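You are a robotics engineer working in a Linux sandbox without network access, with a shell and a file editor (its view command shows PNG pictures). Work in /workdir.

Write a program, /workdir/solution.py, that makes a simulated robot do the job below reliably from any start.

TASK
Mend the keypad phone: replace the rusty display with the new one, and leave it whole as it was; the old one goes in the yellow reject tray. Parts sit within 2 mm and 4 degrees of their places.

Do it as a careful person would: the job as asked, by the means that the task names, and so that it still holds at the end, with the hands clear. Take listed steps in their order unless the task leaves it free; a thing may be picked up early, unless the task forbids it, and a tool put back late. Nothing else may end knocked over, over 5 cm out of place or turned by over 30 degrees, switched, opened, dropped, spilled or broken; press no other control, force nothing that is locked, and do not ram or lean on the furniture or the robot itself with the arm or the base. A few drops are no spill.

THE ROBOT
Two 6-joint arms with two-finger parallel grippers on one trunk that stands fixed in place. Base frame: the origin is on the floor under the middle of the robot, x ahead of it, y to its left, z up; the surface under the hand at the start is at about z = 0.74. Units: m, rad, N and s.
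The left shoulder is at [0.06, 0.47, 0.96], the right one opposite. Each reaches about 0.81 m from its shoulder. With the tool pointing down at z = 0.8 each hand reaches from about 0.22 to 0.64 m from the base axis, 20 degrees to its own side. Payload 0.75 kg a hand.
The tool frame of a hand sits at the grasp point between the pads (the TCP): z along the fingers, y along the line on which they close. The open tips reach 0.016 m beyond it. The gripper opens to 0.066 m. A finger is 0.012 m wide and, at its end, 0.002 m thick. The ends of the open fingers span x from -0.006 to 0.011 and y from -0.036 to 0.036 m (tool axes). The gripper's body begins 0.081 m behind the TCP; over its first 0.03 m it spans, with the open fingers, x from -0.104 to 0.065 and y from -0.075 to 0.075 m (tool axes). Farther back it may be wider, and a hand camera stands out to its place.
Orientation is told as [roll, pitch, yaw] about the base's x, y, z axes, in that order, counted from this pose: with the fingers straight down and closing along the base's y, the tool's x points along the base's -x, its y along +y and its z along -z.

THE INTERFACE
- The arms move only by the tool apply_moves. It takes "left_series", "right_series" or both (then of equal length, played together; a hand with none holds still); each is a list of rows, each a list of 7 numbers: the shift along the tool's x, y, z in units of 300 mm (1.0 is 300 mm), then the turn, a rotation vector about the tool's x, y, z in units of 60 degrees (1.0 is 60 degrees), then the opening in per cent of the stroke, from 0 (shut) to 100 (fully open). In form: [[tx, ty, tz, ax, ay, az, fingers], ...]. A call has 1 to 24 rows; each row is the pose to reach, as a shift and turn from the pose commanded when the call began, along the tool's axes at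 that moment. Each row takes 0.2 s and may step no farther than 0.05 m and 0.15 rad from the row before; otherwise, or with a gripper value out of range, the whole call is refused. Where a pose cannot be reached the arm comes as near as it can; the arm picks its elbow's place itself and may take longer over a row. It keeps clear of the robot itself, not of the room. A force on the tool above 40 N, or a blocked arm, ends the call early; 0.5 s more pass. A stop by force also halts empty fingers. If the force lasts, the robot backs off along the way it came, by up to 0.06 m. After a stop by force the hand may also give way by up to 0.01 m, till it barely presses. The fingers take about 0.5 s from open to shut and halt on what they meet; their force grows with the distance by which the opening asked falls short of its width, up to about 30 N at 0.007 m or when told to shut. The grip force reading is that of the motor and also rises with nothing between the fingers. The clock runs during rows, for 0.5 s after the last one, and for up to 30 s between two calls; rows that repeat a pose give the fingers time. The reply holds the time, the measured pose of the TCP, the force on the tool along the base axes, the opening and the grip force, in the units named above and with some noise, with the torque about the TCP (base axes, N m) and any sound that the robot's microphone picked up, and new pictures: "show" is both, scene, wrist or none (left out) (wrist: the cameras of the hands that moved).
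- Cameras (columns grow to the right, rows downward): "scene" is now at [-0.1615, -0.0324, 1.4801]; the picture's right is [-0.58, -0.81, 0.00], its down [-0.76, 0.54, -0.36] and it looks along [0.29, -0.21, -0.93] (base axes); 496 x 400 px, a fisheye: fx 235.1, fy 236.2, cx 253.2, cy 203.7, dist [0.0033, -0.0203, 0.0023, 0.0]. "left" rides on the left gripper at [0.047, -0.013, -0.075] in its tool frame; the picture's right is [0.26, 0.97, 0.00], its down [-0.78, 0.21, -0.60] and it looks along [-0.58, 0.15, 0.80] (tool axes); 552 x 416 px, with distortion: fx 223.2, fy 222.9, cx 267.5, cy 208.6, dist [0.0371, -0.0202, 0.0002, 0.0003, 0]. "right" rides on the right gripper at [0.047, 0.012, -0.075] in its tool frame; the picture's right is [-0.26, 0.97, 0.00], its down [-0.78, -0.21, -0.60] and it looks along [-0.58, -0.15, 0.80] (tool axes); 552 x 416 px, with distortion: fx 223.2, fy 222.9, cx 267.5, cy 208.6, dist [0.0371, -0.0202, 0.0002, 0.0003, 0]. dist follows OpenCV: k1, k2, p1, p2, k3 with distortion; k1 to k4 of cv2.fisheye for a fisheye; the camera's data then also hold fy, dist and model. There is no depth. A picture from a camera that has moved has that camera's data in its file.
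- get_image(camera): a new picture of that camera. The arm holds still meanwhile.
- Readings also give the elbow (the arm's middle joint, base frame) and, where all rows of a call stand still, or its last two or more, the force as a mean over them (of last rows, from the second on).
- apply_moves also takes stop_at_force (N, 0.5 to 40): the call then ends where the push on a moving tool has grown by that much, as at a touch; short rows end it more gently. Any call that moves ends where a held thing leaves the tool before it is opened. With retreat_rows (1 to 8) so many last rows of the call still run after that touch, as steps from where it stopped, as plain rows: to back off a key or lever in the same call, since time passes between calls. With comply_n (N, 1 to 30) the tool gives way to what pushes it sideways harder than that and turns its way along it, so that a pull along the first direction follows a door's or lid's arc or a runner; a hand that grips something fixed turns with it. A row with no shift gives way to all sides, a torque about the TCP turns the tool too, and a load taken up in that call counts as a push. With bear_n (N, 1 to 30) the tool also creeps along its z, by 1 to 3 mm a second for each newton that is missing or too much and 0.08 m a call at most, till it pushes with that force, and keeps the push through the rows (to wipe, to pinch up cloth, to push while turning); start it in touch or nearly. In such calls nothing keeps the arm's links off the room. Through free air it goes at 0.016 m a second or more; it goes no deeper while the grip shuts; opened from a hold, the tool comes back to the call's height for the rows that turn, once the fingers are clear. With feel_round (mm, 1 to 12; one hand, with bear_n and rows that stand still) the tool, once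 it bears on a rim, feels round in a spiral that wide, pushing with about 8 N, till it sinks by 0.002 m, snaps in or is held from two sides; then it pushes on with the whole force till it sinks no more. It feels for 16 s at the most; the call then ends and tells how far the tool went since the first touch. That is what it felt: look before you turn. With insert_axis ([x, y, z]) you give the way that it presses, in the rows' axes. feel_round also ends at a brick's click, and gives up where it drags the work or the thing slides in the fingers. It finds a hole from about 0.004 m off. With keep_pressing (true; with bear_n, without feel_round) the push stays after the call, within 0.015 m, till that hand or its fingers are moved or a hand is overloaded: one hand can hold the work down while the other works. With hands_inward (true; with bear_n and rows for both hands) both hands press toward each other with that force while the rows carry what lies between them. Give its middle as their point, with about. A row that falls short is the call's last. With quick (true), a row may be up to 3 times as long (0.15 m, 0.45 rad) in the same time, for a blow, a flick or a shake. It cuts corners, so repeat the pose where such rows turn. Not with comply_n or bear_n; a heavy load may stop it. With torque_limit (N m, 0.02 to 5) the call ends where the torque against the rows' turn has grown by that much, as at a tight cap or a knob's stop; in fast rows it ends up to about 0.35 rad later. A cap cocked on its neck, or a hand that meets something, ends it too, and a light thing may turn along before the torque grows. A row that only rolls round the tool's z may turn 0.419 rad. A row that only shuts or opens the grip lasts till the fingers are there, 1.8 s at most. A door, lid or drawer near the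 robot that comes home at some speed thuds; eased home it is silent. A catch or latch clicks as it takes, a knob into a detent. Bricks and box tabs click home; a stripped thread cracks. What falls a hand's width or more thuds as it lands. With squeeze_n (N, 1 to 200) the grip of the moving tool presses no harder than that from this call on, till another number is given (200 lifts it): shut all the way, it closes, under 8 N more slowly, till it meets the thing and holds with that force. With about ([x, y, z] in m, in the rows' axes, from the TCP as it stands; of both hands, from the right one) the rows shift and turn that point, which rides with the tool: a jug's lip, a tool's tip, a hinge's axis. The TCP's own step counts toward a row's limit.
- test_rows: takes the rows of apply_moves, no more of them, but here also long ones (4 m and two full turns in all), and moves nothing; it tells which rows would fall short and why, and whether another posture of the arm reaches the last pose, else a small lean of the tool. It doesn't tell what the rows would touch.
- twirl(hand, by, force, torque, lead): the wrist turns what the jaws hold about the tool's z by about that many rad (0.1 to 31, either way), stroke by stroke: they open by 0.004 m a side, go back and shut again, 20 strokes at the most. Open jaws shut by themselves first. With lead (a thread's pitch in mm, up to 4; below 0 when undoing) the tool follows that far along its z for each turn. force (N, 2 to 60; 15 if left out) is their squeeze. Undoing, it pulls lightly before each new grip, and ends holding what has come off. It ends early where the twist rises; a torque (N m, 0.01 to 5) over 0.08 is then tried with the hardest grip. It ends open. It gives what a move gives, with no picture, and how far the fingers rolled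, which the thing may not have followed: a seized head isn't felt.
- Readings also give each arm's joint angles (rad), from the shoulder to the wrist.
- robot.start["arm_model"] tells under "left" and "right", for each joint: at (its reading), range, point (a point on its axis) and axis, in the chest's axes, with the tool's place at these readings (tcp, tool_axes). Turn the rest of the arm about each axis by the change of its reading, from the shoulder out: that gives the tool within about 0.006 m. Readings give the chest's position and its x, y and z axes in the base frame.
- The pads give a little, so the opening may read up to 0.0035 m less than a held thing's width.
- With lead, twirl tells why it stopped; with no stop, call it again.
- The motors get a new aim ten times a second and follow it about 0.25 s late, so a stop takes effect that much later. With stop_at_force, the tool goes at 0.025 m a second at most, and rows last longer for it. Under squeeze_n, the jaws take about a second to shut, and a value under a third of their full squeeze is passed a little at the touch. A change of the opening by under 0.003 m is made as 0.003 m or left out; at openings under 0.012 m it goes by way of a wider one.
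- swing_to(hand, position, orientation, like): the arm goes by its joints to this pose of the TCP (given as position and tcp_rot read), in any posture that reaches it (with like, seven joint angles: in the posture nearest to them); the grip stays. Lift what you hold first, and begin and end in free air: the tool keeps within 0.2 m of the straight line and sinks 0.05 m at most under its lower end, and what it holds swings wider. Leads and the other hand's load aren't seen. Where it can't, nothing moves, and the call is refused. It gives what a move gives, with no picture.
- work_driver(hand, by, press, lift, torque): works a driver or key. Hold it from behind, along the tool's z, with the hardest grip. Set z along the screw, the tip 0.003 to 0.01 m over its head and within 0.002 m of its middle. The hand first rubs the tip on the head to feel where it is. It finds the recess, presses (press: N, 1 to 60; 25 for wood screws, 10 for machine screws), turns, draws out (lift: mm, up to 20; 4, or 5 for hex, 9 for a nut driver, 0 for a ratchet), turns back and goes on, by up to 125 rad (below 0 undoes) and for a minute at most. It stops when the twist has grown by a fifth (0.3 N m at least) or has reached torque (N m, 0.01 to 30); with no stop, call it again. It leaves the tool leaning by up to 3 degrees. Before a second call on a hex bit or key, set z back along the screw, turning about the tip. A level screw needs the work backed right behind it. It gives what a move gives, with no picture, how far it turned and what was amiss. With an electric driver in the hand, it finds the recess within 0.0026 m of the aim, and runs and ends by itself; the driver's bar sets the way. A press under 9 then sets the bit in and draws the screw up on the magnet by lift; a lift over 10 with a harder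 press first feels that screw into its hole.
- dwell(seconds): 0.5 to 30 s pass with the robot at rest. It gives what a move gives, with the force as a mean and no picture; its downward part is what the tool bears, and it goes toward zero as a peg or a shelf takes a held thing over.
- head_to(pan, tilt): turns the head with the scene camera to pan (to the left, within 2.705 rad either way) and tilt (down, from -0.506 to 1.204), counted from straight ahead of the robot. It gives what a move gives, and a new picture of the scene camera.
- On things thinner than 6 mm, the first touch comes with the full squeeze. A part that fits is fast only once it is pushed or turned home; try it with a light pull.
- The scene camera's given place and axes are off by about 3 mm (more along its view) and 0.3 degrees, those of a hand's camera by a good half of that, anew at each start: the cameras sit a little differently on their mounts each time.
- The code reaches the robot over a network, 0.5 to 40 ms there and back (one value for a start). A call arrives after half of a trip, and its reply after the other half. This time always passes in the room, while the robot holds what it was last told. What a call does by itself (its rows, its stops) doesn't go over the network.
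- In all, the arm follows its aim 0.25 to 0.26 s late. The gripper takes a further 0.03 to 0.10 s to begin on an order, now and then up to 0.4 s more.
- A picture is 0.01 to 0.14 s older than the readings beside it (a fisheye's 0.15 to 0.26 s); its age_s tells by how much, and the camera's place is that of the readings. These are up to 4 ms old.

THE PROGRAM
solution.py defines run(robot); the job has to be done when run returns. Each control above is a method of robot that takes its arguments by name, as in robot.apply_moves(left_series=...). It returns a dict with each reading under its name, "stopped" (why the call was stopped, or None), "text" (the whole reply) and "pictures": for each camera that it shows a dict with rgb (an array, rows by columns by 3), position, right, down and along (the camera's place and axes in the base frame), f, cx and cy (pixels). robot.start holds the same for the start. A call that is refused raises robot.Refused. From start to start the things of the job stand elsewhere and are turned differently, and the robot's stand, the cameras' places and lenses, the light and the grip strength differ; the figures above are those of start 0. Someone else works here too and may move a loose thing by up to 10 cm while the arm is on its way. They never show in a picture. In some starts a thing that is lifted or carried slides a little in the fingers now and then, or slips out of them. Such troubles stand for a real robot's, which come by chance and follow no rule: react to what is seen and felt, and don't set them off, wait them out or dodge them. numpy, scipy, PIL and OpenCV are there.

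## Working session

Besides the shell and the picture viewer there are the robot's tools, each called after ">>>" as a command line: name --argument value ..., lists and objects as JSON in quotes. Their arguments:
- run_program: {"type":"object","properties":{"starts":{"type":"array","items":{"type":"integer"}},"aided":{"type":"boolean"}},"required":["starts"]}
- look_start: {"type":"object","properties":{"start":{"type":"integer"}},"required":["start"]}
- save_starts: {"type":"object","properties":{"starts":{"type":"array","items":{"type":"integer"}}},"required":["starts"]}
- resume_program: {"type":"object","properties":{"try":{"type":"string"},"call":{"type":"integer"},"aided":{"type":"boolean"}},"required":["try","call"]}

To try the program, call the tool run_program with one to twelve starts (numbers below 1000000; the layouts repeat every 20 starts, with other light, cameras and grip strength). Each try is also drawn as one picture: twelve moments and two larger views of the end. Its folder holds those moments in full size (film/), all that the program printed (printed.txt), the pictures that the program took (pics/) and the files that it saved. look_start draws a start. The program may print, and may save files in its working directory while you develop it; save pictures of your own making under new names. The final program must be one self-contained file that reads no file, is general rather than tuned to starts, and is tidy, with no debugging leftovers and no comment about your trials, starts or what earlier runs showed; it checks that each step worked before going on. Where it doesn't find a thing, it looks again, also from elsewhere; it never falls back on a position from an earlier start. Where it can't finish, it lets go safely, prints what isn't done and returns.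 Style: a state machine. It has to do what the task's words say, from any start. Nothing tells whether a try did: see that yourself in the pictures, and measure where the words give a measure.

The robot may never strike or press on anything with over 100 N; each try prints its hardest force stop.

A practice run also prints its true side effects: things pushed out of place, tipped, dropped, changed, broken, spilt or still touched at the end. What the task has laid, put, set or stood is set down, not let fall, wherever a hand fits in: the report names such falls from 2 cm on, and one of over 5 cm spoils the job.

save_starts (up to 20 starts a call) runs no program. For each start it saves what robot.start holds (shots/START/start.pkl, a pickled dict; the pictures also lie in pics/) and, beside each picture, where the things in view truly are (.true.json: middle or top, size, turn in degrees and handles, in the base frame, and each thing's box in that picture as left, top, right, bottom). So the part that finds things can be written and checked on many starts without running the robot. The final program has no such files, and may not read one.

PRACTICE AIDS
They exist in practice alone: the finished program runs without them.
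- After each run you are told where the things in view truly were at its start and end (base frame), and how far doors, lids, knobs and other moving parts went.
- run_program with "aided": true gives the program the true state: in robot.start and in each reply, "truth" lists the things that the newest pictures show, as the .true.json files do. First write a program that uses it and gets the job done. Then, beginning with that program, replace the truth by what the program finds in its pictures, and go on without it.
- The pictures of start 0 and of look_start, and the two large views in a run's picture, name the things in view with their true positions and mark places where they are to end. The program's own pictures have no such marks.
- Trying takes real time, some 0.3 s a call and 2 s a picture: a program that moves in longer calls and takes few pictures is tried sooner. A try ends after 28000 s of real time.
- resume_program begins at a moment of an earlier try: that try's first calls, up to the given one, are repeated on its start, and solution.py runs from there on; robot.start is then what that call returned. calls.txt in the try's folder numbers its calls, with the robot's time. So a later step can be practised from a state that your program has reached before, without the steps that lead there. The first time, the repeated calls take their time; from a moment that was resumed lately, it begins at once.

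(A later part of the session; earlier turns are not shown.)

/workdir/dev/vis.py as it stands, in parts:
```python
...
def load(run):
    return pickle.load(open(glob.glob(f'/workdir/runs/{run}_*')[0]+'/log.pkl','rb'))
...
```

```bash
cd /workdir && cat src/e_things.py src/f_mender.py
```

```text
# ---------------------------------------------------------------- things

FOUND, SURE = 0.6, 0.8          # scores from which a fit is taken, and taken at once


class Thing:
    """Something whose pose is followed from picture to picture."""

    def __init__(self, name, body, heights=(0,)):
        self.name, self.body = name, body
        self.heights = TABLE + np.array(heights, float)         # at which it may rest
        extent = norm(body.edges[:, :2], axis=1).max()
        self.cell = extent / 25
        self.stance = frame(-min(0.45 * extent, 25), 0, min(20 + extent, 100))   # to look at it from
        self.pose = self.cov = self.sighting = None

    def merit(self, view, fit):
        return fit.score * min(1.0, fit.count / 30)

    def take(self, view, fits):
        """Takes the best of these fits if it is good enough."""
        best = max(fits, key=lambda fit: self.merit(view, fit))
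        if self.merit(view, best) < FOUND:
            return False
        self.pose, self.cov, self.sighting = best.pose, best.cov, inv(view.pose) @ best.pose
        return True

    def search(self, view, guess, blockers, radius=60):
        """Finds the thing anywhere round a guess."""
        starts = [guess]
        for z in self.heights:
            starts += [pose for _, pose in view.sweep(self.body, flat(guess, z), radius,
                                                      self.cell, count=2)]
        fits = [view.fit(self.body, start, spread(4, 0.05), blockers, 10) for start in starts]
        return self.take(view, fits)

    def track(self, view, blockers):
        """Finds the thing close to where it should be; one that is out of sight stays put."""
        if len(view.visible(self.body, self.pose, blockers)) < 30:
            return True
        moved = offset(self.sighting, inv(view.pose) @ self.pose)
        way = min(norm(moved[:3]) + 200 * norm(moved[3:]), 100)
        cov = self.cov + spread(0.15 + 0.03 * way, 0.002 + 0.0002 * way)
        fits = [view.fit(self.body, self.pose, cov, blockers, 3 + 0.07 * way)]
        if self.merit(view, fits[0]) < SURE:
            others = [view.fit(self.body, self.pose @ frame(x, y, yaw=yaw), cov + spread(2, 0.04),
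                               blockers)
                      for x, y, yaw in [(0, 0, 0), (4, 0, 0), (-4, 0, 0), (0, 3, 0), (0, -3, 0),
                                        (0, 0, 0.07), (0, 0, -0.07)]]
            fits += [fit for fit in others if fit.score > fits[0].score + 0.08]
        return self.take(view, fits)


class Part(Thing):
    """A part of the phone.

    size: length, width and height; seat: its x and z in the jig's frame; hold: x and z of
    the fingertips in its own frame; guide: how far over its seat it meets its first guide;
    slot: its x and y on the rails; snap: the force that takes it home, if it needs one.
    """

    def __init__(self, name, body, size, seat, hold, guide, slot=(0, 0), snap=0):
        super().__init__(name, body, (0, 15, seat[1]))
        self.size, self.hold, self.guide, self.snap = np.array(size), hold, guide, snap
        self.seat, self.slot = frame(seat[0], 0, seat[1]), frame(*slot, 15)
        self.corners = np.array(list(product((-0.5, 0.5), (-0.5, 0.5), (0,)))) * size

    def grasp(self, lean):
        """The hand's pose in the part's frame, its wrist leaning back by so much."""
        return frame(self.hold[0], 0, self.hold[1] + 4 * abs(np.sin(lean)), pitch=-lean)


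class Display(Part):
    def __init__(self, name, rusty):
        super().__init__(name, DISPLAY, (46, 38, 4), (21, 29), (0, 1.4), 4)
        self.rusty = rusty

    def merit(self, view, fit):
        """A display counts only if its back is spotted, or plain, as this one's is."""
        grid = np.stack(np.meshgrid(np.arange(-2, 19), np.arange(-14, 15), [4]), axis=-1)[:, :, 0]
        rgb = view.sample(view.project(apply(fit.pose, grid))).reshape(-1, 3)
        tint = (rgb[:, 0] - rgb[:, 1]) / (rgb.sum(axis=1) + 30)
        return super().merit(view, fit) * ((np.std(tint) > 0.02) == self.rusty)


# ---------------------------------------------------------------- the job

CARRY = TABLE + 60              # a part's underside clears everything at this height
TRAVEL = TABLE + 85             # and so do the empty fingers
LEANS = sorted(np.arange(-0.3, 0.46, 0.05), key=lambda lean: abs(lean - 0.01))
TRIES = 10                      # rounds of the state machine that one move may take


class Mender:
    """The state machine. Each state is a method that returns the next state."""

    def __init__(self, robot):
        self.robot = robot
        self.arms = [Arm(robot, "right"), Arm(robot, "left")]
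        self.jig, self.rails, self.tray = (
            Thing("jig", JIG), Thing("rails", RAILS), Thing("reject tray", TRAY))
        self.stack = [
            Part("cover", COVER, (116, 50, 15.5), (0, 30), (-18, 5), 10, (0, -81), snap=20),
            Part("battery", BATTERY, (53, 34, 5), (-16.6, 39), (0, 1.8), 4, (0, -21)),
            Part("chassis", CHASSIS, (112, 46, 5), (0, 34), (-12, 1.5), 4, (0, 35), snap=12),
            Part("board", BOARD, (108, 42, 3), (0, 33), (-10, -1.8), 4, (6, 95))]
        old, new = Display("rusty display", True), Display("new display", False)
        self.parts = [*self.stack, old, new]
        self.moves = [*((part, self.rails) for part in self.stack), (old, self.tray),
                      *((part, self.jig) for part in [new, *self.stack[::-1]])]
        self.inside = {*self.stack, old}
        self.arm = None         # the arm that is out over the table
        self.grip = None        # the held part's pose in the hand
        self.lean = self.goal = self.relayed = None
        self.tries = 0

    @property
    def part(self):
        return self.moves[0][0]

    @property
    def place(self):
        return self.moves[0][1]

    def run(self):
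        state = self.survey
        while state:
            try:
                state = state()
            except (Trouble, self.robot.Refused) as trouble:
                print(f"{self.part.name} to {self.place.name}: {trouble}")
                state = self.recover

    # -- states

    def survey(self):
        """Finds the phone."""
        for arm in self.arms:
            arm.find_fingers()
            self.park(arm)
        cover = self.stack[0]
        self.find(cover)
        self.jig.pose = cover.pose @ inv(cover.seat)
        self.find(self.jig)
        for part in self.inside:
            part.pose = self.jig.pose @ part.seat
        return self.look

    def look(self):
        """Sees where the part is, and so what is left to do with it."""
        part, place = self.part, self.place
        self.tries += 1
        if self.tries > TRIES:
            return self.finish
        if place.pose is None:
            self.find(place)
        self.find(part)
        if place is self.jig and norm((part.pose - place.pose)[:2, 3]) < 60:
            self.jig.track(self.view, self.blockers(self.jig))
            self.taught(offset(self.jig.pose @ part.seat, part.pose))
        if self.arrived():
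            return self.advance
        self.plan()
        return self.pick

    def advance(self):
        part, place = self.moves.pop(0)
        if place is self.jig:
            self.inside.add(part)
        self.tries = 0
        return self.look if self.moves else self.finish

    def pick(self):
        arm, part = self.arm, self.part
        grasp = part.grasp(self.lean)
        things = [part, self.jig] if part in self.inside else [part]
        arm.set_opening(part.size[1] + 12)
        self.travel(frame(z=30) @ part.pose @ grasp)
        for height in (part.size[2] - part.hold[1] + 7, 3):
            self.watch(*things)
            arm.move(frame(z=height) @ part.pose @ grasp, pace=5)
        for _ in range(8):
            self.watch(*things)
            miss = offset(part.pose @ grasp, arm.pose)
            if norm(miss[:3] / [1.5, 0.8, 0.5]) < 1.2 or arm.force[2] > 5:
                break
            arm.steer(part.pose @ grasp)
        if part in self.inside:
            self.taught(offset(self.jig.pose @ part.seat, part.pose))
        arm.set_opening(0)
        if abs(arm.width - part.size[1] + 1.1) > 2:
            raise Trouble("the fingers did not close on it")
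        self.watch(part)
        self.grip = inv(arm.pose) @ part.pose
        self.inside.discard(part)
        if arm.side == "left":
            arm.level(part.pose, part.pose[2, 3])
        self.lift()
        return self.insert if self.place is self.jig and not self.relayed else self.lay

    def taught(self, miss):
        pass

    def lay(self):
        """Sets the held part down on the rails, in the tray or on the table."""
        arm = self.arm
        self.carry(self.goal)
        if not self.relayed:
            spot = inv(self.place.pose) @ self.goal
            self.watch(self.part, self.place)
            self.goal = flat(self.place.pose @ spot, self.goal[2, 3])
        arm.move(frame(z=9) @ self.goal @ inv(self.grip), pace=6)
        for height in np.arange(7, -14, -1.5):
            arm.steer(frame(z=height) @ self.goal @ inv(self.grip))
            if arm.force[2] > 4 or (inv(self.goal) @ arm.pose @ self.grip)[2, 3] > height + 2.5:
                break
        self.release()
        return self.look

    def insert(self):
        """Lowers the held part into its seat, watching it and the jig."""
        part = self.part
        self.carry(self.jig.pose @ part.seat)
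        for _ in range(4):
            self.hover(part.guide + 4)
            if self.glide():
                for force in (5, 10, 15, 20, 25, 30) if part.snap else (5,):
                    self.arm.push((0, 0, -force))
                    self.seat_miss()
                    if "click" in self.arm.reply["text"]:
                        break
                break
            self.lift()
        self.release()
        return self.look

    def recover(self):
        self.tries += 1
        return self.finish

    def finish(self):
        for arm in self.arms:
            self.park(arm)
        for part, place in self.moves:
            print(f"not done: {part.name} to {place.name}")

    # -- judging and planning

    def arrived(self):
        part, place = self.part, self.place
        where = offset(place.pose, part.pose)
        if place is self.rails:
            return norm(where[:2] - part.slot[:2, 3]) < 15
        if place is self.tray:
            return np.all(np.abs(where[:2]) < 25) and where[2] < 10
        return norm(where[:3] - part.seat[:3, 3]) < 5

    def goals(self):
        """The poses in which the part may end."""
        if self.place is self.tray:
            return [flat(self.tray.pose, TABLE + 4) @ frame(yaw=yaw)
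                    for yaw in sorted(np.arange(-1.6, 1.7, 0.4), key=abs)]
        return [self.place.pose @ (self.part.seat if self.place is self.jig else self.part.slot)]

    def transfer(self, source, goals):
        """An arm, a lean and a goal with which the part gets there in one grasp, or None."""
        for lean, arm, goal in product(LEANS, self.arms, goals):
            grasp = self.part.grasp(lean)
            if all(arm.reaches(flat(pose, z) @ grasp) for pose in (source, goal)
                   for z in (pose[2, 3], CARRY)):
                return arm, lean, goal
        return None

    def plan(self):
        """Chooses the grasp; where no arm reaches both ends, the part is handed on by the table."""
        part, goals = self.part, self.goals()
        way = self.transfer(part.pose, goals)
        self.relayed = way is None
        if self.relayed:
            spots = [spot for spot in self.bare_spots() if self.transfer(spot, goals)]
            way = self.transfer(part.pose, spots)
        if way is None:
            raise Trouble("no arm reaches")
        arm, self.lean, self.goal = way
        if arm is not self.arm and not self.inspect(arm, part, part.pose):
            raise Trouble("the other hand's camera does not show it")

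    def bare_spots(self):
        """Poses between the arms round which the head's camera shows plain table, roomiest first."""
        centre, size, cell = np.array([350, 0, TABLE]), 45, 4
        rgb, _ = self.overview().from_above(centre, size, cell)
        rgb = cv2.GaussianBlur(np.log(rgb + 20), (0, 0), 1)
        plain = norm(np.gradient(rgb, axis=(0, 1)), axis=(0, 3)) < 0.04
        room = cell * cv2.distanceTransform(plain.astype(np.uint8), cv2.DIST_L2, 5)
        cells = sorted(product(range(20, 66, 3), range(21, 70, 3)), key=lambda ij: -room[ij])
        return [frame(*(centre + cell * np.array([i - size, j - size, 0])),
                      yaw=heading(self.jig.pose))
                for i, j in cells[:25] if room[i, j] > 40]

    # -- looking

    def overview(self):
        """The head camera's view, with the arms out of the way."""
        if self.arm:
            self.park(self.arm)
        picture = self.robot.get_image(camera="scene")["pictures"]["scene"]
        return View(picture, camera_pose(picture))

    def guesses(self, thing):
        """Where to look: where it last was, then what the head's camera suggests."""
        if thing.pose is not None:
            yield thing.pose
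        view = self.overview()
        found = [hit for z in thing.heights
                 for hit in view.sweep(thing.body, frame(400, -100, z), 420, 4, count=3)]
        for _, pose in sorted(found, key=lambda hit: -hit[0])[:5]:
            yield pose

    def find(self, thing):
        for guess in self.guesses(thing):
            arms = sorted(self.arms, key=lambda arm: arm.distance(guess) - 100 * (arm is self.arm))
            if any(self.inspect(arm, thing, guess) for arm in arms):
                return
        raise Trouble(f"the {thing.name} is not to be seen")

    def inspect(self, arm, thing, guess):
        """Looks at a place from above; tells whether the thing is there."""
        for _ in range(3):
            guess = flat(guess, guess[2, 3])
            if np.cos(heading(guess)) < 0 and not isinstance(thing, Part):
                guess = guess @ frame(yaw=np.pi)
            stances = (guess @ frame(pitch=-lean) @ thing.stance for lean in LEANS)
            stance = next(filter(arm.reaches, stances), None)
            if stance is None:
                return False
            self.take_over(arm)
            self.travel(stance)
            view = arm.view()
            if not thing.search(view, guess, self.blockers(thing)):
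                return False
            moved, guess = offset(guess, thing.pose), thing.pose
            if norm(moved[:2]) < 20 and abs(moved[5]) < 0.3:
                break
        self.view = view
        if thing is self.jig:
            thing.pose = arm.level(thing.pose, TABLE)
        return True

    def blockers(self, thing):
        """What may hide the jig, the rails or the tray: the parts."""
        if isinstance(thing, Part):
            return []
        return [(part.body.solids, self.jig.pose @ part.seat if part in self.inside else part.pose)
                for part in self.parts if part in self.inside or part.pose is not None]

    def watch(self, *things):
        """Takes a picture and brings the poses of these things up to date."""
        view, part = self.arm.view(), self.part
        if self.grip is not None:
            part.pose = self.arm.pose @ self.grip
        for thing in things:
            if not thing.track(view, self.blockers(thing)):
                raise Trouble(f"the {thing.name} is not where it was")
        if self.grip is not None:
            self.grip = inv(self.arm.pose) @ part.pose

    # -- moving

    def park(self, arm):
        if arm is self.arm:
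            arm.move(frame(z=max(TRAVEL + 30 - arm.pose[2, 3], 0)) @ arm.pose)
            self.arm = None
        arm.swing(frame(300, 400 if arm.side == "left" else -400, 960))

    def take_over(self, arm):
        if self.arm is not arm:
            if self.arm:
                self.park(self.arm)
            self.arm = arm

    def travel(self, goal):
        """Moves the hand to a pose by a way that clears everything."""
        arm = self.arm
        if norm((goal - arm.pose)[:2, 3]) > 40:
            for pose in (arm.pose, goal):
                if pose[2, 3] < TRAVEL - 10:
                    arm.move(frame(z=TRAVEL - pose[2, 3]) @ pose)
        arm.move(goal)

    def lift(self):
        """Draws the held part straight up out of whatever holds it."""
        arm, start = self.arm, self.arm.pose
        arm.move(frame(z=5) @ start, pace=2)
        for force in (5, 8, 12, 16, 22):
            if arm.pose[2, 3] > start[2, 3] + 1.5:
                break
            arm.push((0, 0, force))
        else:
            raise Trouble("it does not come off")
        arm.move(frame(z=self.part.guide + 8) @ start, pace=3)

    def carry(self, goal):
        """Brings the held part over a goal, low but clear of everything."""
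        for pose in (self.arm.pose @ self.grip, goal):
            self.arm.move(flat(pose, CARRY) @ inv(self.grip), pace=15)

    def seat_miss(self):
        """Looks, and tells how far the held part is off its seat."""
        self.watch(self.part, self.jig)
        return offset(self.jig.pose @ self.part.seat, self.part.pose)

    def over_seat(self, height):
        return self.jig.pose @ self.part.seat @ frame(z=height) @ inv(self.grip)

    def hover(self, height):
        """Brings the held part square over its seat."""
        self.seat_miss()
        for _ in range(6):
            self.arm.move(self.over_seat(height + 6), self.over_seat(height), pace=3.5)
            miss = self.seat_miss() - [0, 0, height, 0, 0, 0]
            if np.all(np.abs(miss) < [1.2, 1.2, 1.5, 0.015, 0.015, 0.005]):
                break

    def glide(self):
        """Steers the held part down; tells whether it came to rest on its seat."""
        arm, part = self.arm, self.part
        miss = self.seat_miss()
        height = miss[2]
        for _ in range(30):
            aside = norm(miss[:2])
            height -= 1.2 if aside < 0.5 or height < part.guide else 0.3
            arm.steer(self.over_seat(height))
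            miss = self.seat_miss()
            if arm.force[2] > 5 or miss[2] > height + 2.5:
                break
        return miss[2] < 1.6 + bool(part.snap)

    def release(self):
        arm, part = self.arm, self.part
        part.pose, self.grip = arm.pose @ self.grip, None
        arm.set_opening(part.size[1] + 8)
        arm.move(frame(z=25) @ arm.pose, pace=6)


def run(robot):
    Mender(robot).run()
```

```bash
cd /workdir && cat dev/hook.py dev/dv.py dev/ins.py dev/ov.py dev/resid.py dev/build.py dev/ed.py solution.py; ls runs; ls runs/023_start9 runs/023_start9/film
```

```text
"""wraps the built program with logging"""
from dv import *
import time,os,traceback
LOG=[]; MOT=[]; REC=[]; S={}
def log(*a): LOG.append(' '.join(str(x) for x in a))
def truth(name):
    key={'cover':'battery cover','battery':'battery','chassis':'inner chassis','board':'board','jig':'front shell'}.get(name,name)
    for t in S.get('truth') or []:
        if t['name']==key or (name=='board' and 'circuit' in t['name']): return f" T{np.round(1000*np.array(t['centre'][:2])).astype(int)} z{t['foot_top_z'][0]*1000:.0f} y{t['yaw']+90:.0f} t{t['tilt']}"
    return ''
class Rob:
    def __init__(s,r): s.r=r; s.start=r.start; s.Refused=r.Refused; s.n=0; s.pics=0
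    def __getattr__(s,k):
        def f(**kw):
            s.n+=1; s.pics+=k=='get_image'; rep=getattr(s.r,k)(**kw)
            if rep.get('truth') is not None and k=='get_image': S['truth']=rep['truth']
            for l in rep.get('text','').split('\n'):
                if l.startswith('heard'): log('   ##',l)
            if rep.get('stopped'): log('   ## STOP',rep['stopped'][:150])
            return rep
        return f
def wrap(cls,name,after=None,before=None):
    f=getattr(cls,name)
    def g(self,*a,**k):
        if before: before(self,*a,**k)
        r=f(self,*a,**k)
        if after: after(self,r,*a,**k)
        return r
    g.__name__=name; setattr(cls,name,g)
def took(t,ok,view,fits):
    b=max(fits,key=lambda f:t.merit(view,f)); m=S['m']
    log(f"    #{S['r'].n} {t.name} {'ok' if ok else 'NO'} {b.score:.2f}/{b.count} n{len(fits)} {fp(b.pose)}{truth(t.name)}")
    REC.append(dict(n=S['r'].n,k=S['r'].pics,name=t.name,ok=ok,pose=b.pose,cov=b.cov,score=b.score,cam=view.pose,pic={k:v for k,v in view.picture.items() if k!='rgb'},blockers=m.blockers(t),hand=m.arm.pose,width=m.arm.width,side=m.arm.side,state=S.get('state'),held=m.grip is not None,truth=S.get('truth')))
wrap(Thing,'take',took)
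def st(n):
    def f(m,*a): S['state']=n; log(f"#{S['r'].n} == {n}",*( (m.part.name,'>',m.place.name) if m.moves else ()))
    return f
for n in ('survey','look','pick','lay','insert','press','recover','finish'):
    if hasattr(Mender,n): wrap(Mender,n,before=st(n))
for n in ('hover','glide','lift','release','feel'):
    if hasattr(Mender,n): wrap(Mender,n,before=lambda m,*a,n=n: log('  --',n))
wrap(Mender,'seat_miss',lambda m,r: log('  miss',f6(r)))
wrap(Mender,'taught',lambda m,r,x: log('  seen',m.part.name,S['state'],f6(x)))
wrap(Arm,'send',lambda a,r,q,**k: MOT.append((a.side,np.array(q),a.joints.copy(),a.force,sys._getframe(2).f_code.co_name)))
wrap(Mender,'plan',lambda m,r: log('  plan',m.arm.side,f'{m.lean:.2f}','relay' if m.relayed else '',fp(m.goal)))
def moved(n):
    return lambda a,r,*g,**k: log(f'  {n}',f6(error(g[-1],a.pose)),'f',a.force)
wrap(Arm,'move',moved('move')); wrap(Arm,'steer',moved('steer'))
wrap(Arm,'push',lambda a,r,*x: log('  push',*map(np.array,x),fp(a.pose),'f',a.force))
wrap(Arm,'set_opening',lambda a,r,o: log(f'  open {o} -> {a.width:.1f}',fp(a.pose),'f',a.force))
wrap(Arm,'level',lambda a,r,p,h: log('  level',a.side,f6(error(p,r)),'trim',(a.trim*1000).round(0)))
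def go(robot,prepare=None):
    S['r']=r=Rob(robot); t=time.time()
    try:
        S['m']=m=Mender(r)
        M.print=lambda *a: (log('PRINT',*a),print(*a))
        if prepare: prepare(m)
        m.run()
    except Exception: log(traceback.format_exc()); print(traceback.format_exc()[-700:])
    finally:
        open('log.txt','w').write('\n'.join(LOG)+'\n'); pickle.dump(MOT,open('mot.pkl','wb')); pickle.dump(REC,open('rec.pkl','wb'))
"""dev helpers in mm on top of the built program"""
import sys,pickle,glob,json; sys.path.insert(0,'/workdir/dev')
import build; M=build.module(); from main import *
from vis import show, plot
np.set_printoptions(precision=2,suppress=True,linewidth=200)
def f6(v): return '['+' '.join(f'{x:.2f}' for x in v[:3])+' | '+' '.join(f'{x*1000:.0f}' for x in v[3:])+']'
def fp(P): return f6(offset(np.eye(4),P))
def draw(view,items,zoom=2,mask=True,label=''):
    im=view.picture['rgb'].copy()
    if mask: im[view.hidden>0]=im[view.hidden>0]*.6+np.array([0,40,60])
    im=cv2.resize(im,None,fx=zoom,fy=zoom,interpolation=cv2.INTER_CUBIC)
    for body,pose,blockers in items:
        e=view.visible(body,pose,blockers)
        if not len(e): continue
        px=view.project(apply(pose,e[:,:3])); fo,n,w=view.seek(e,pose,2); ok=(np.abs(((px-fo)*n).sum(1))<1)&(w>0)
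        for p,o in zip(px,ok): cv2.circle(im,tuple(np.rint(((p+.5)*zoom-.5)*8).astype(int)),8,(0,255,0) if o else (255,0,255),-1,cv2.LINE_AA,3)
    if label: cv2.putText(im,label,(4,14),0,.5,(255,255,0),1,cv2.LINE_AA)
    return im
class Fake:
    def __init__(s,n): s.start=pickle.load(open(f'/workdir/shots/{n}/start.pkl','rb'))
import sys,glob,re
a=sys.argv[1].split('_'); L=open(glob.glob(f'/workdir/runs/{int(a[0]):03d}_'+(f'start{a[1]}' if a[1:] else '*'))[0]+'/log.txt').read().split('\n'); want=sys.argv[2]; on=False; f=''; T=''; J=''; out=[]
for l in L:
    if '== ' in l:
        on=(f'{want} > jig' in l and 'pick' not in l)
        if on: out.append(l)
        continue
    if not on or not l.strip(): continue
    s=l.strip()
    if s.startswith(('move','steer','push')): f=s.split()[0][0]+s[s.index(' f ')+2:]+(s[4:s.index(']')+1].replace(' 0','') if s[0]=='p' else '')
    elif ' jig ' in s and s[0]=='#': J=s.split()[3]
    elif s[0]=='#' and s[1]!='#': T=s.split()[0]+' '+re.search(r'\d\.\d\d',s).group()+' '+(s[s.index(' T['):] if ' T[' in s else '')
    elif s.startswith('miss'): out.append(re.sub(' +',' ',f'{s[5:]} {f} {T} j{J}')); f=''
    elif s.startswith(('--','##','PRINT','open','seen')): out.append(s)
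print('\n'.join(out[:int(sys.argv[3]) if len(sys.argv)>3 else 999]))
import sys; sys.path.insert(0,'/workdir/dev')
from dv import *
BODY={'jig':JIG,'rails':RAILS,'reject tray':TRAY,'cover':COVER,'battery':BATTERY,'chassis':CHASSIS,'board':BOARD,'rusty display':DISPLAY,'new display':DISPLAY}
def rundir(r):
    a=str(r).split('_'); return glob.glob(f'/workdir/runs/{int(a[0]):03d}_'+(f'start{a[1]}' if a[1:] else '*'))[0]
def recs(r): return pickle.load(open(rundir(r)+'/rec.pkl','rb'))
def files(r): return sorted([f for f in glob.glob(rundir(r)+'/pics/*.png') if '/000_' not in f],key=lambda f:int(f.split('/')[-1].split('_')[0]))
def viewof(r,e):
    rgb=cv2.imread(files(r)[e['k']-1])[...,::-1].copy()
    v=View({**e['pic'],'rgb':rgb},e['cam'])
    for s in (-1,1): v.hide(apply(e['hand'],finger_hull(e['width'],s)))
    return v
def overlay(r,n,R=None,zoom=1,crop=None,plain=False):
    R=R or recs(r); es=[e for e in R if e['n']>=n]; es=[e for e in es if e['n']==es[0]['n']]
    im=draw(viewof(r,es[0]),[] if plain else [(BODY[e['name']],e['pose'],e['blockers']) for e in es],zoom,mask=False)
    if crop: im=np.ascontiguousarray(im[int(crop[2]*zoom):int(crop[3]*zoom),int(crop[0]*zoom):int(crop[1]*zoom)])
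    cv2.putText(im,f"{r}#{es[0]['n']} "+' '.join(f"{e['name']} {e['score']:.2f}" for e in es),(4,14),0,.45,(255,255,0),1,cv2.LINE_AA)
    return im
if __name__=='__main__':
    a=sys.argv[1:]; z='-z' in a; p='-p' in a; a=[x for x in a if x[0]!='-']; ims=[]
    for x in a[1:]:
        r,n=x.split(':') if ':' in x else (a[0],x)
        ims.append(overlay(r,int(n),zoom=2 if z else 1,crop=(120,400,0,280) if z else None,plain=p))
    show(ims,min(len(ims),3))
import sys; sys.path.insert(0,'/workdir/dev')
from ov import *
def groups(body):
    e=body.edges; g=np.zeros(len(e),int); k=0
    for i in range(1,len(e)):
        same=e[i,9]==e[i-1,9] and e[i,10]==e[i-1,10] and e[i,2]==e[i-1,2] and norm(e[i,:3]-e[i-1,:3])<4.5 and (e[i,6:9]@e[i-1,6:9]>.99 or (abs(e[i,6:8]).min()>.01))
        k+=not same; g[i]=k
    return g
def study(runs,names,sel=lambda e:True,n=25):
    body=BODY[names[0]]; g=groups(body); B=Shape(np.c_[body.edges,g],body.solids); res={}; D=[]
    es=[(r,e) for r in runs for e in recs(r) if e['name'] in names and e['ok'] and sel(e)]
    for r,e in es[::max(1,len(es)//n)]:
        v=viewof(r,e); ft=v.fit(body,e['pose'],spread(2,.03),e['blockers'],6); D.append(np.r_[offset(e['pose'],ft.pose),ft.score-e['score']])
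        E=v.visible(B,ft.pose,e['blockers']); fo,no,w=v.seek(E,ft.pose,3); px=v.project(apply(ft.pose,E[:,:3])); sc=((v.project(apply(ft.pose,E[:,:3]+E[:,6:9]*.1))-px)*no).sum(1)*10
        d=((fo-px)*no).sum(1)/sc
        for k in set(E[:,11]):
            m=(E[:,11]==k)&(w>0)
            if m.sum()>2: res.setdefault(int(k),[]).append((np.median(d[m]),m.sum()/(E[:,11]==k).sum(),np.median(w[m])))
    D=np.array(D); print(names,len(D),'refit',f6(D.mean(0)[:6]),'sd',f6(D.std(0)[:6]),f'{D[:,6].mean():.2f}')
    for k,x in sorted(res.items()):
        x=np.array(x); E=body.edges[g==k]
        if len(E)>4: print(f'   {E[:,:3].mean(0).round(1)} out{E[:,6:8].mean(0).round(0)} c{E[0,9]:.0f} f{E[0,10]:.0f} n{len(x)} res {np.median(x[:,0]):.2f} sd {x[:,0].std():.2f} w {x[:,2].mean():.1f}')
if __name__=='__main__':
    study([22],['board'],lambda e:e['held']); study([22],['board'],lambda e:not e['held'])
    study([22],['new display','rusty display'],lambda e:e['state']!='look')
import glob
def source(): return ''.join(open(f).read() for f in sorted(glob.glob('/workdir/src/[a-z]_*.py')))
def module():
    import types,sys
    open('/tmp/main.py','w').write(source())
    m=types.ModuleType('main'); m.__file__='/tmp/main.py'; sys.modules['main']=m; exec(compile(source(),'/tmp/main.py','exec'),m.__dict__); return m
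def sub(f,*pairs):
    p='/workdir/'+f; s=open(p).read()
    for a,b in zip(pairs[::2],pairs[1::2]):
        assert s.count(a)==1,(f,s.count(a),a[:80]); s=s.replace(a,b)
    open(p,'w').write(s)
def between(f,a,b,new):
    p='/workdir/'+f; s=open(p).read(); assert s.count(a)==1,(f,s.count(a),a); i=s.index(a); j=s.index(b,i+1) if b else len(s)
    open(p,'w').write(s[:i]+new+s[j:])
import sys; sys.path.insert(0,'/workdir/dev')
import hook
def run(robot): hook.go(robot)
002_start1
003_start0
004_start0
005_start6
006_start10
007_start10
008_start10
009_start10
010_start10
011_start3
012_start3
013_start3
014_start3
015_start3
016_start3
017_start3
018_start3
019_start0
020_start0
021_start0
022_start0
023_start0
023_start1
023_start9
runs/023_start9:
calls.txt
film
film.png
log.txt
mot.pkl
pics
printed.txt
rec.pkl
solution.py

runs/023_start9/film:
00_0s.png
01_18s.png
02_42s.png
03_78s.png
04_101s.png
05_129s.png
06_157s.png
07_194s.png
08_238s.png
09_329s.png
10_408s.png
11_503s.png
```

View /workdir/start0/pics/000_scene.png

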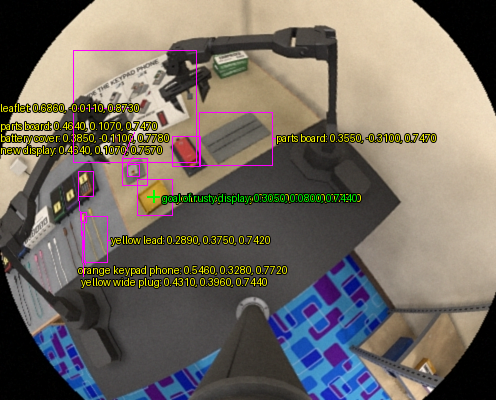

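View /workdir/runs/023_start9/film.png

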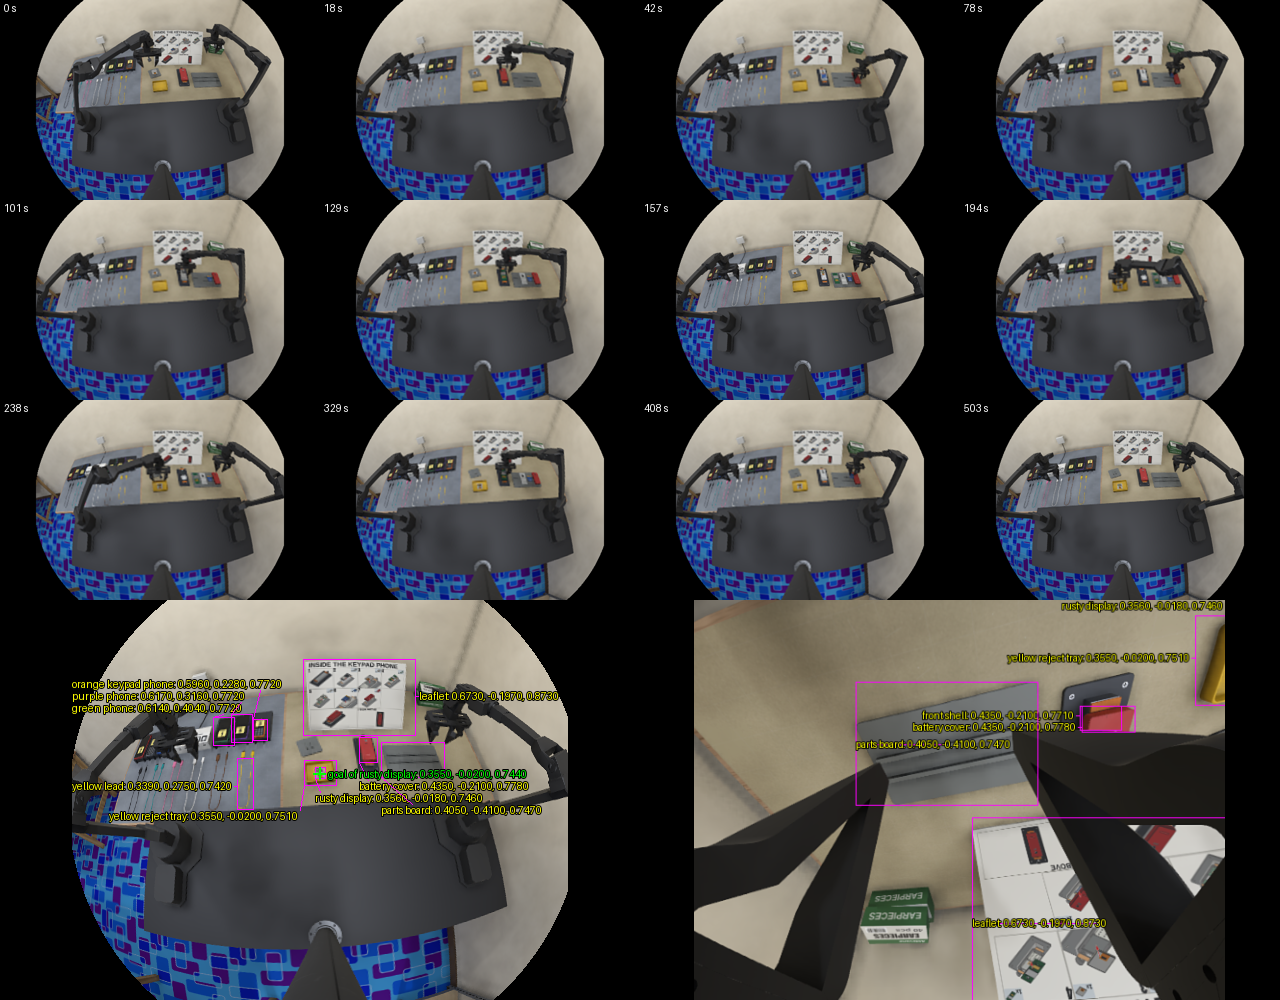

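```bash
cd /workdir && cat runs/023_start9/printed.txt | head -30; python3 dev/ov.py 23_1 187 189 193; grep -n "== " runs/023_start9/log.txt | tr '\n' ';'; sed -n '/pick rusty/,/finish/p' runs/023_start1/log.txt | cut -c1-170
```

```text
1:#0 == survey cover > rails;7:#9 == look cover > rails;14:#16 == pick cover > rails;41:#33 == lay cover > rails;56:#46 == look cover > rails;59:#48 == look battery > rails;63:#50 == pick battery > rails;102:#76 == lay battery > rails;116:#88 == look battery > rails;119:#90 == look chassis > rails;124:#93 == pick chassis > rails;145:#106 == lay chassis > rails;159:#117 == look chassis > rails;162:#119 == look board > rails;166:#121 == pick board > rails;189:#136 == lay board > rails;203:#147 == look board > rails;206:#149 == look rusty display > reject tray;213:#156 == pick rusty display > reject tray;239:#173 == lay rusty display > reject tray;253:#184 == look rusty display > reject tray;256:#186 == look new display > jig;287:#222 == pick new display > jig;308:#241 == insert new display > jig;362:#267 == look new display > jig;367:#269 == look board > jig;371:#271 == pick board > jig;386:#284 == insert board > jig;452:#316 == look board > jig;457:#318 == look chassis > jig;461:#320 == pick chassis > jig;476:#333 == insert chassis > jig;571:#379 == look chassis > jig;576:#381 == look battery > jig;581:#384 == pick battery > jig;609:#410 == insert battery > jig;699:#454 == look battery > jig;704:#456 == look cover > jig;708:#458 == pick cover > jig;727:#475 == insert cover > jig;850:#535 == look cover > jig;855:#537 == finish;#180 == pick rusty display > reject tray
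  open 50 -> 49.9 [489.46 -62.61 816.60 | -2 -95 -27] f [0.5 0.4 0.6]
  move [-2.29 1.47 -4.36 | -9 2 1] f [ 4.3  4.9 -0.9]
    #183 rusty display ok 0.93/187 n1 [505.65 -59.71 769.85 | 9 -1 -27] T[506 -60] z769 y0 t0
    #183 jig ok 0.97/207 n1 [485.42 -58.93 740.16 | 12 2 -27] T[485 -60] z766 y0 t0
  move [-0.18 -0.91 -0.18 | 3 2 -4] f [0.5 0.2 0.5]
    #185 rusty display ok 0.94/187 n1 [505.62 -59.77 769.68 | 11 -0 -27] T[506 -60] z769 y0 t0
    #185 jig ok 0.97/199 n1 [485.42 -58.98 739.98 | 12 3 -27] T[485 -60] z766 y0 t0
  move [2.05 1.51 3.64 | 11 -10 1] f [-0.8 -1.5  1.7]
    #187 rusty display ok 0.93/187 n1 [505.68 -59.70 769.93 | 11 -0 -26] T[506 -60] z769 y0 t0
    #187 jig ok 0.96/186 n1 [485.49 -58.93 740.26 | 13 2 -27] T[485 -60] z766 y0 t0
  steer [-0.35 -1.43 -0.71 | 9 -9 -1] f [3.4 3.2 3.5]
    #189 rusty display ok 0.93/187 n1 [505.58 -59.92 769.57 | 12 1 -25] T[506 -60] z769 y0 t0
    #189 jig ok 0.94/197 n1 [485.42 -59.12 739.93 | 13 2 -27] T[485 -60] z766 y0 t0
  steer [-0.25 -1.22 -0.24 | 8 -10 -2] f [1.5 0.6 4.7]
    #191 rusty display ok 0.94/187 n1 [505.61 -59.92 769.55 | 12 1 -25] T[506 -60] z769 y0 t0
    #191 jig ok 0.94/196 n1 [485.45 -59.12 739.91 | 13 2 -27] T[485 -60] z766 y0 t0
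  steer [-0.02 -0.89 -0.31 | 9 -14 -0] f [0.6 0.3 5.7]
    #193 rusty display ok 0.94/187 n1 [505.75 -59.81 769.64 | 12 1 -25] T[506 -60] z769 y0 t0
    #193 jig ok 0.92/193 n1 [485.59 -59.03 740.01 | 13 3 -27] T[485 -60] z766 y0 t0
  seen rusty display pick [-0.90 0.16 0.68 | -1 -1 2]
  open 0 -> 36.7 [509.54 -66.24 772.68 | 9 -411 -38] f [-2.3 -5.   0.8]
    #195 rusty display NO 0.24/159 n3 [502.22 -59.65 767.99 | 26 -17 -16] T[508 -67] z774 y0 t3
PRINT rusty display to reject tray: the rusty display is not where it was
#195 == recover rusty display > reject tray
#195 == finish rusty display > reject tray
```

```bash
cd /workdir && cat runs/02[23]*/log.txt | grep "## " | sed 's/^ *//' | cut -c1-140 | sort | uniq -c; python3 - <<'E'
import pickle,numpy as np
np.set_printoptions(precision=1,suppress=True,linewidth=200)
M=pickle.load(open('runs/023_start1/mot.pkl','rb'))
for s,a,j,f,c in M[-8:]: print(c,len(a),'slack',(j-a[-1])*1000,'j',j*1000,f)
E
```

```text
      1 ## STOP stopped in row 2 (right hand): the force on the tool passed its limit at 49 N (the readings are from after the stop); the commanded 
      6 ## heard: pop
      1 ## heard: pop, pop
      3 ## heard: snap
drive 6 slack [  1.7  47.3 -10.8   2.   10.8  -2.6] j [ 858.4  892.2 1037.5 -394.2  991.  1063.5] [ 4.3  4.9 -0.9]
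drive 6 slack [ 2.3 11.  -4.   0.6  6.6 -1.8] j [ 846.8  905.7 1063.4 -380.5  937.3 1066.5] [0.5 0.2 0.5]
drive 4 slack [-1.9  4.5 15.2  1.2 -4.4  1.7] j [ 846.8  911.7 1065.7 -387.6  913.9 1073.1] [-0.8 -1.5  1.7]
steer 2 slack [-2.5 18.7  3.2 -0.1 -3.5  2.6] j [ 847.   912.  1090.7 -396.   893.7 1086. ] [3.4 3.2 3.5]
steer 2 slack [-3.4 15.7  1.9  1.5  0.1 -0.5] j [ 847.   911.8 1090.7 -395.9  893.9 1085.9] [1.5 0.6 4.7]
steer 2 slack [-3.5 11.1  6.3 -1.5 -3.7  0.2] j [ 847.5  910.7 1094.4 -400.   887.7 1088.8] [0.6 0.3 5.7]
set_opening 4 slack [-11.8  11.5  15.7  -0.6  -2.9  -1.1] j [ 837.1  910.3 1092.8 -399.4  894.  1085.6] [-2.3 -5.   0.8]
drive 7 slack [-0.2 35.1 23.  -1.1 -7.1  0.7] j [ 838.4  796.5 1030.9 -355.7 1065.3 1007. ] [ 0.1  0.3 -2. ]
```

```bash
cd /workdir && for p in "new display" board chassis; do python3 dev/ins.py 23_9 "$p"; done
```

```text
#186 == look new display > jig
#241 == insert new display > jig
-- hover
[3.85 1.73 34.94 | -19 -14 -3] m [ 2.8 2.1 -0.4] #244 0.88 T[ 461 -208] z802 y0 t1 j1.00/93
[0.64 1.01 8.42 | -0 -6 -3] m [0.5 0. 1.4] #246 0.97 T[ 458 -209] z776 y0 t0 j1.00/146
-- glide
[0.62 1.01 8.42 | 0 -6 -3] #247 0.97 T[ 458 -209] z776 y0 t0 j1.00/146
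[0.25 0.86 7.93 | 1 -6 -1] s [0. 0. 0.4] #249 0.96 T[ 457 -209] z776 y0 t0 j1.00/148
[-0.78 -0.26 6.79 | -3 -2 1] s [0.5 1.3 0.3] #251 0.89 T[ 456 -210] z775 y0 t0 j0.92/167
[0.27 -0.29 6.59 | 1 -3 1] s [ 0.7 -1.3 0.2] #253 0.93 T[ 457 -210] z774 y0 t0 j0.90/165
[0.23 -0.33 6.45 | 1 -3 1] s [-1.1 -1.2 1.1] #255 0.92 T[ 457 -211] z774 y0 t0 j0.89/165
[0.13 -0.37 3.90 | -2 1 1] s [-2.2 -2.3 0.5] #257 0.89 T[ 457 -211] z772 y0 t0 j0.97/164
[0.12 -0.41 3.38 | -3 1 1] s [-1.2 -1.8 -0.5] #259 0.92 T[ 457 -211] z771 y0 t0 j0.96/166
[0.14 -0.42 2.94 | -3 1 1] s [-2.1 -2.1 1.4] #261 0.92 T[ 457 -211] z771 y0 t0 j0.96/167
[0.10 -0.49 1.57 | -5 -1 -0] s [-4.1 -3.1 5.4] #263 0.97 T[ 457 -211] z769 y0 t1 j0.96/166
[-0.64 -0.20 0.91 | -4 -0 -5] p [0.4 0. 8.6] [ -5] #265 0.98 T[ 456 -210] z769 y0 t1 j0.97/168
-- release
open 46 -> 42.5 [453.26 -209.74 772.65 | 17 -381 -32] f [-0.8 -0.6  0.2]
#267 == look new display > jig
seen new display look [0.14 -0.27 -0.10 | -5 -20 2]
#269 == look board > jig
#284 == insert board > jig
-- hover
[-0.37 2.39 25.40 | -0 1 3] m [-1.5 -0.6 0.7] #287 0.90 j1.00/113
[0.35 -1.36 8.99 | 2 -2 -5] m [-0.2 -0.3 0.2] #289 0.90 j0.99/94
[0.46 -0.20 7.56 | 3 0 2] m [ 0.1 -0.6 0.9] #291 0.90 j0.82/115
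-- glide
[0.46 -0.22 7.60 | 3 1 2] #292 0.90 j0.82/115
[0.29 -0.28 7.42 | 3 1 2] s [-0.6 -0.1 1.1] #294 0.88 j0.82/115
[-0.94 0.88 6.52 | 1 4 2] s [-2.7 -1.6 -0.3] #296 0.89 j0.98/125
[-0.56 0.27 5.27 | -1 6 1] s [-2.9 -0.5 1.1] #298 0.90 j0.97/123
[-0.47 0.33 5.27 | -2 7 1] s [-2.1 -1.7 -0.3] #300 0.90 j0.97/122
[-0.31 -0.50 4.13 | -3 9 1] s [-2.3 -0.7 1.2] #302 0.90 j0.96/121
[-0.17 -0.45 4.11 | -3 9 0] s [-1.9 -1.7 -0.2] #304 0.90 j0.96/121
[0.68 0.12 4.02 | -1 5 1] s [-0.5 1.3 1.2] #306 0.90 j0.96/117
[0.02 -0.29 0.53 | -4 9 0] s [-2.2 -1.7 1.3] #308 0.90 j0.95/126
[0.13 -0.20 0.50 | -4 9 0] s [-1.7 -1.1 2. ] #310 0.90 j0.95/126
[0.48 0.11 0.31 | -4 8 -0] s [-3. -2.2 6.2] #312 0.90 j0.94/125
[0.53 0.15 0.27 | -5 7 -0] p [-0.6 -0.6 11. ] [ -5] #314 0.90 j0.94/125
-- release
open 50 -> 50.0 [422.19 -211.83 770.06 | 1 1 -30] f [0.3 0.3 0. ]
#316 == look board > jig
seen board look [-0.09 0.27 1.16 | 1 7 1]
#318 == look chassis > jig
#333 == insert chassis > jig
-- hover
[-1.03 -0.77 24.09 | -2 4 1] m [-2.2 -1.8 0.2] #336 0.96 T[ 434 -211] z797 y0 t1 j0.95/63
[-0.06 -0.11 8.23 | 3 5 2] m [-0.4 0. 0.6] #338 1.00 T[ 435 -210] z782 y0 t1 j0.98/112
-- glide
[-0.05 -0.13 8.19 | 4 5 1] #339 1.00 T[ 435 -210] z782 y0 t1 j0.98/112
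[-0.10 -0.27 6.19 | 2 6 -0] s [-0.6 0.1 1.1] #341 1.00 T[ 435 -210] z780 y0 t1 j1.00/112
[-0.32 -0.39 5.45 | -0 7 -0] s [-0.3 0.4 1. ] #343 1.00 T[ 435 -210] z779 y0 t1 j1.00/112
[0.57 0.16 5.34 | -2 7 -2] s [-2.7 -1.8 0.5] #345 1.00 T[ 435 -210] z778 y0 t1 j1.00/107
[0.65 0.21 5.35 | -3 6 -2] s [-2.5 -0.7 0.4] #347 1.00 T[ 435 -210] z778 y0 t1 j0.99/107
[0.70 0.23 5.33 | -3 6 -2] s [-0.9 -0.2 -0.8] #349 1.00 T[ 436 -210] z778 y0 t1 j0.99/107
[0.74 0.22 5.23 | -4 6 -2] s [-0.6 -0.9 0.9] #351 1.00 T[ 436 -210] z778 y0 t1 j0.99/107
[1.17 0.54 5.10 | -3 4 -2] s [-0.2 -0.2 1.3] #353 1.00 T[ 436 -209] z778 y0 t1 j0.99/107
[0.97 0.33 3.52 | -3 5 -2] s [-1. -0.7 1.7] #355 1.00 T[ 436 -209] z777 y0 t1 j0.98/106
[1.29 0.58 2.32 | -3 3 -2] s [ 1.1 -0.5 1.1] #357 1.00 T[ 436 -209] z775 y0 t1 j0.98/103
[-0.08 -0.38 1.69 | -7 8 -2] s [ 0.9 -0.3 -0.9] #359 1.00 T[ 435 -210] z774 y0 t1 j0.85/123
[0.57 0.08 1.01 | -5 5 -1] s [-0.6 -1.1 1.3] #361 1.00 T[ 435 -210] z774 y0 t1 j0.85/123
[0.66 0.09 0.27 | -5 4 -2] s [-2.8 -1.6 4.4] #363 1.00 T[ 436 -210] z773 y0 t1 j0.85/123
[0.76 0.27 0.16 | -4 3 -2] s [-3.4 -1.8 8.4] #365 1.00 T[ 436 -210] z773 y0 t1 j0.84/122
[0.53 0.13 -0.00 | -5 0 -3] p [-1.3 -0.8 10.9] [ -5] #367 1.00 T[ 435 -210] z773 y0 t1 j0.85/123
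## heard: snap
[0.12 -0.09 -1.05 | -4 1 -2] p [ 0.3 -0.8 15.9] [ -10] #369 0.97 T[ 435 -210] z772 y0 t0 j0.85/124
[0.16 -0.09 -1.12 | -2 -2 -2] p [ 1.6 0. 24.3] [ -15] #371 0.98 T[ 435 -210] z772 y0 t0 j0.84/124
[0.23 -0.09 -1.29 | -0 -6 -2] p [ 1.7 1.9 25.5] [ -20] #373 0.97 T[ 435 -210] z772 y0 t0 j0.84/124
[0.12 -0.13 -0.86 | 6 -5 -3] p [ 2.5 1.4 25.9] [ -25] #375 1.00 T[ 435 -210] z772 y0 t0 j0.83/122
[0.14 -0.12 -1.18 | 6 -6 -1] p [ 2.2 2.5 30.4] [ -30] #377 1.00 T[ 435 -210] z772 y0 t0 j0.84/122
-- release
open 54 -> 53.7 [420.77 -208.16 771.21 | 9 -18 -22] f [2.4 2.7 6.5]
#379 == look chassis > jig
seen chassis look [-0.15 0.02 -0.90 | 7 -2 -1]
```

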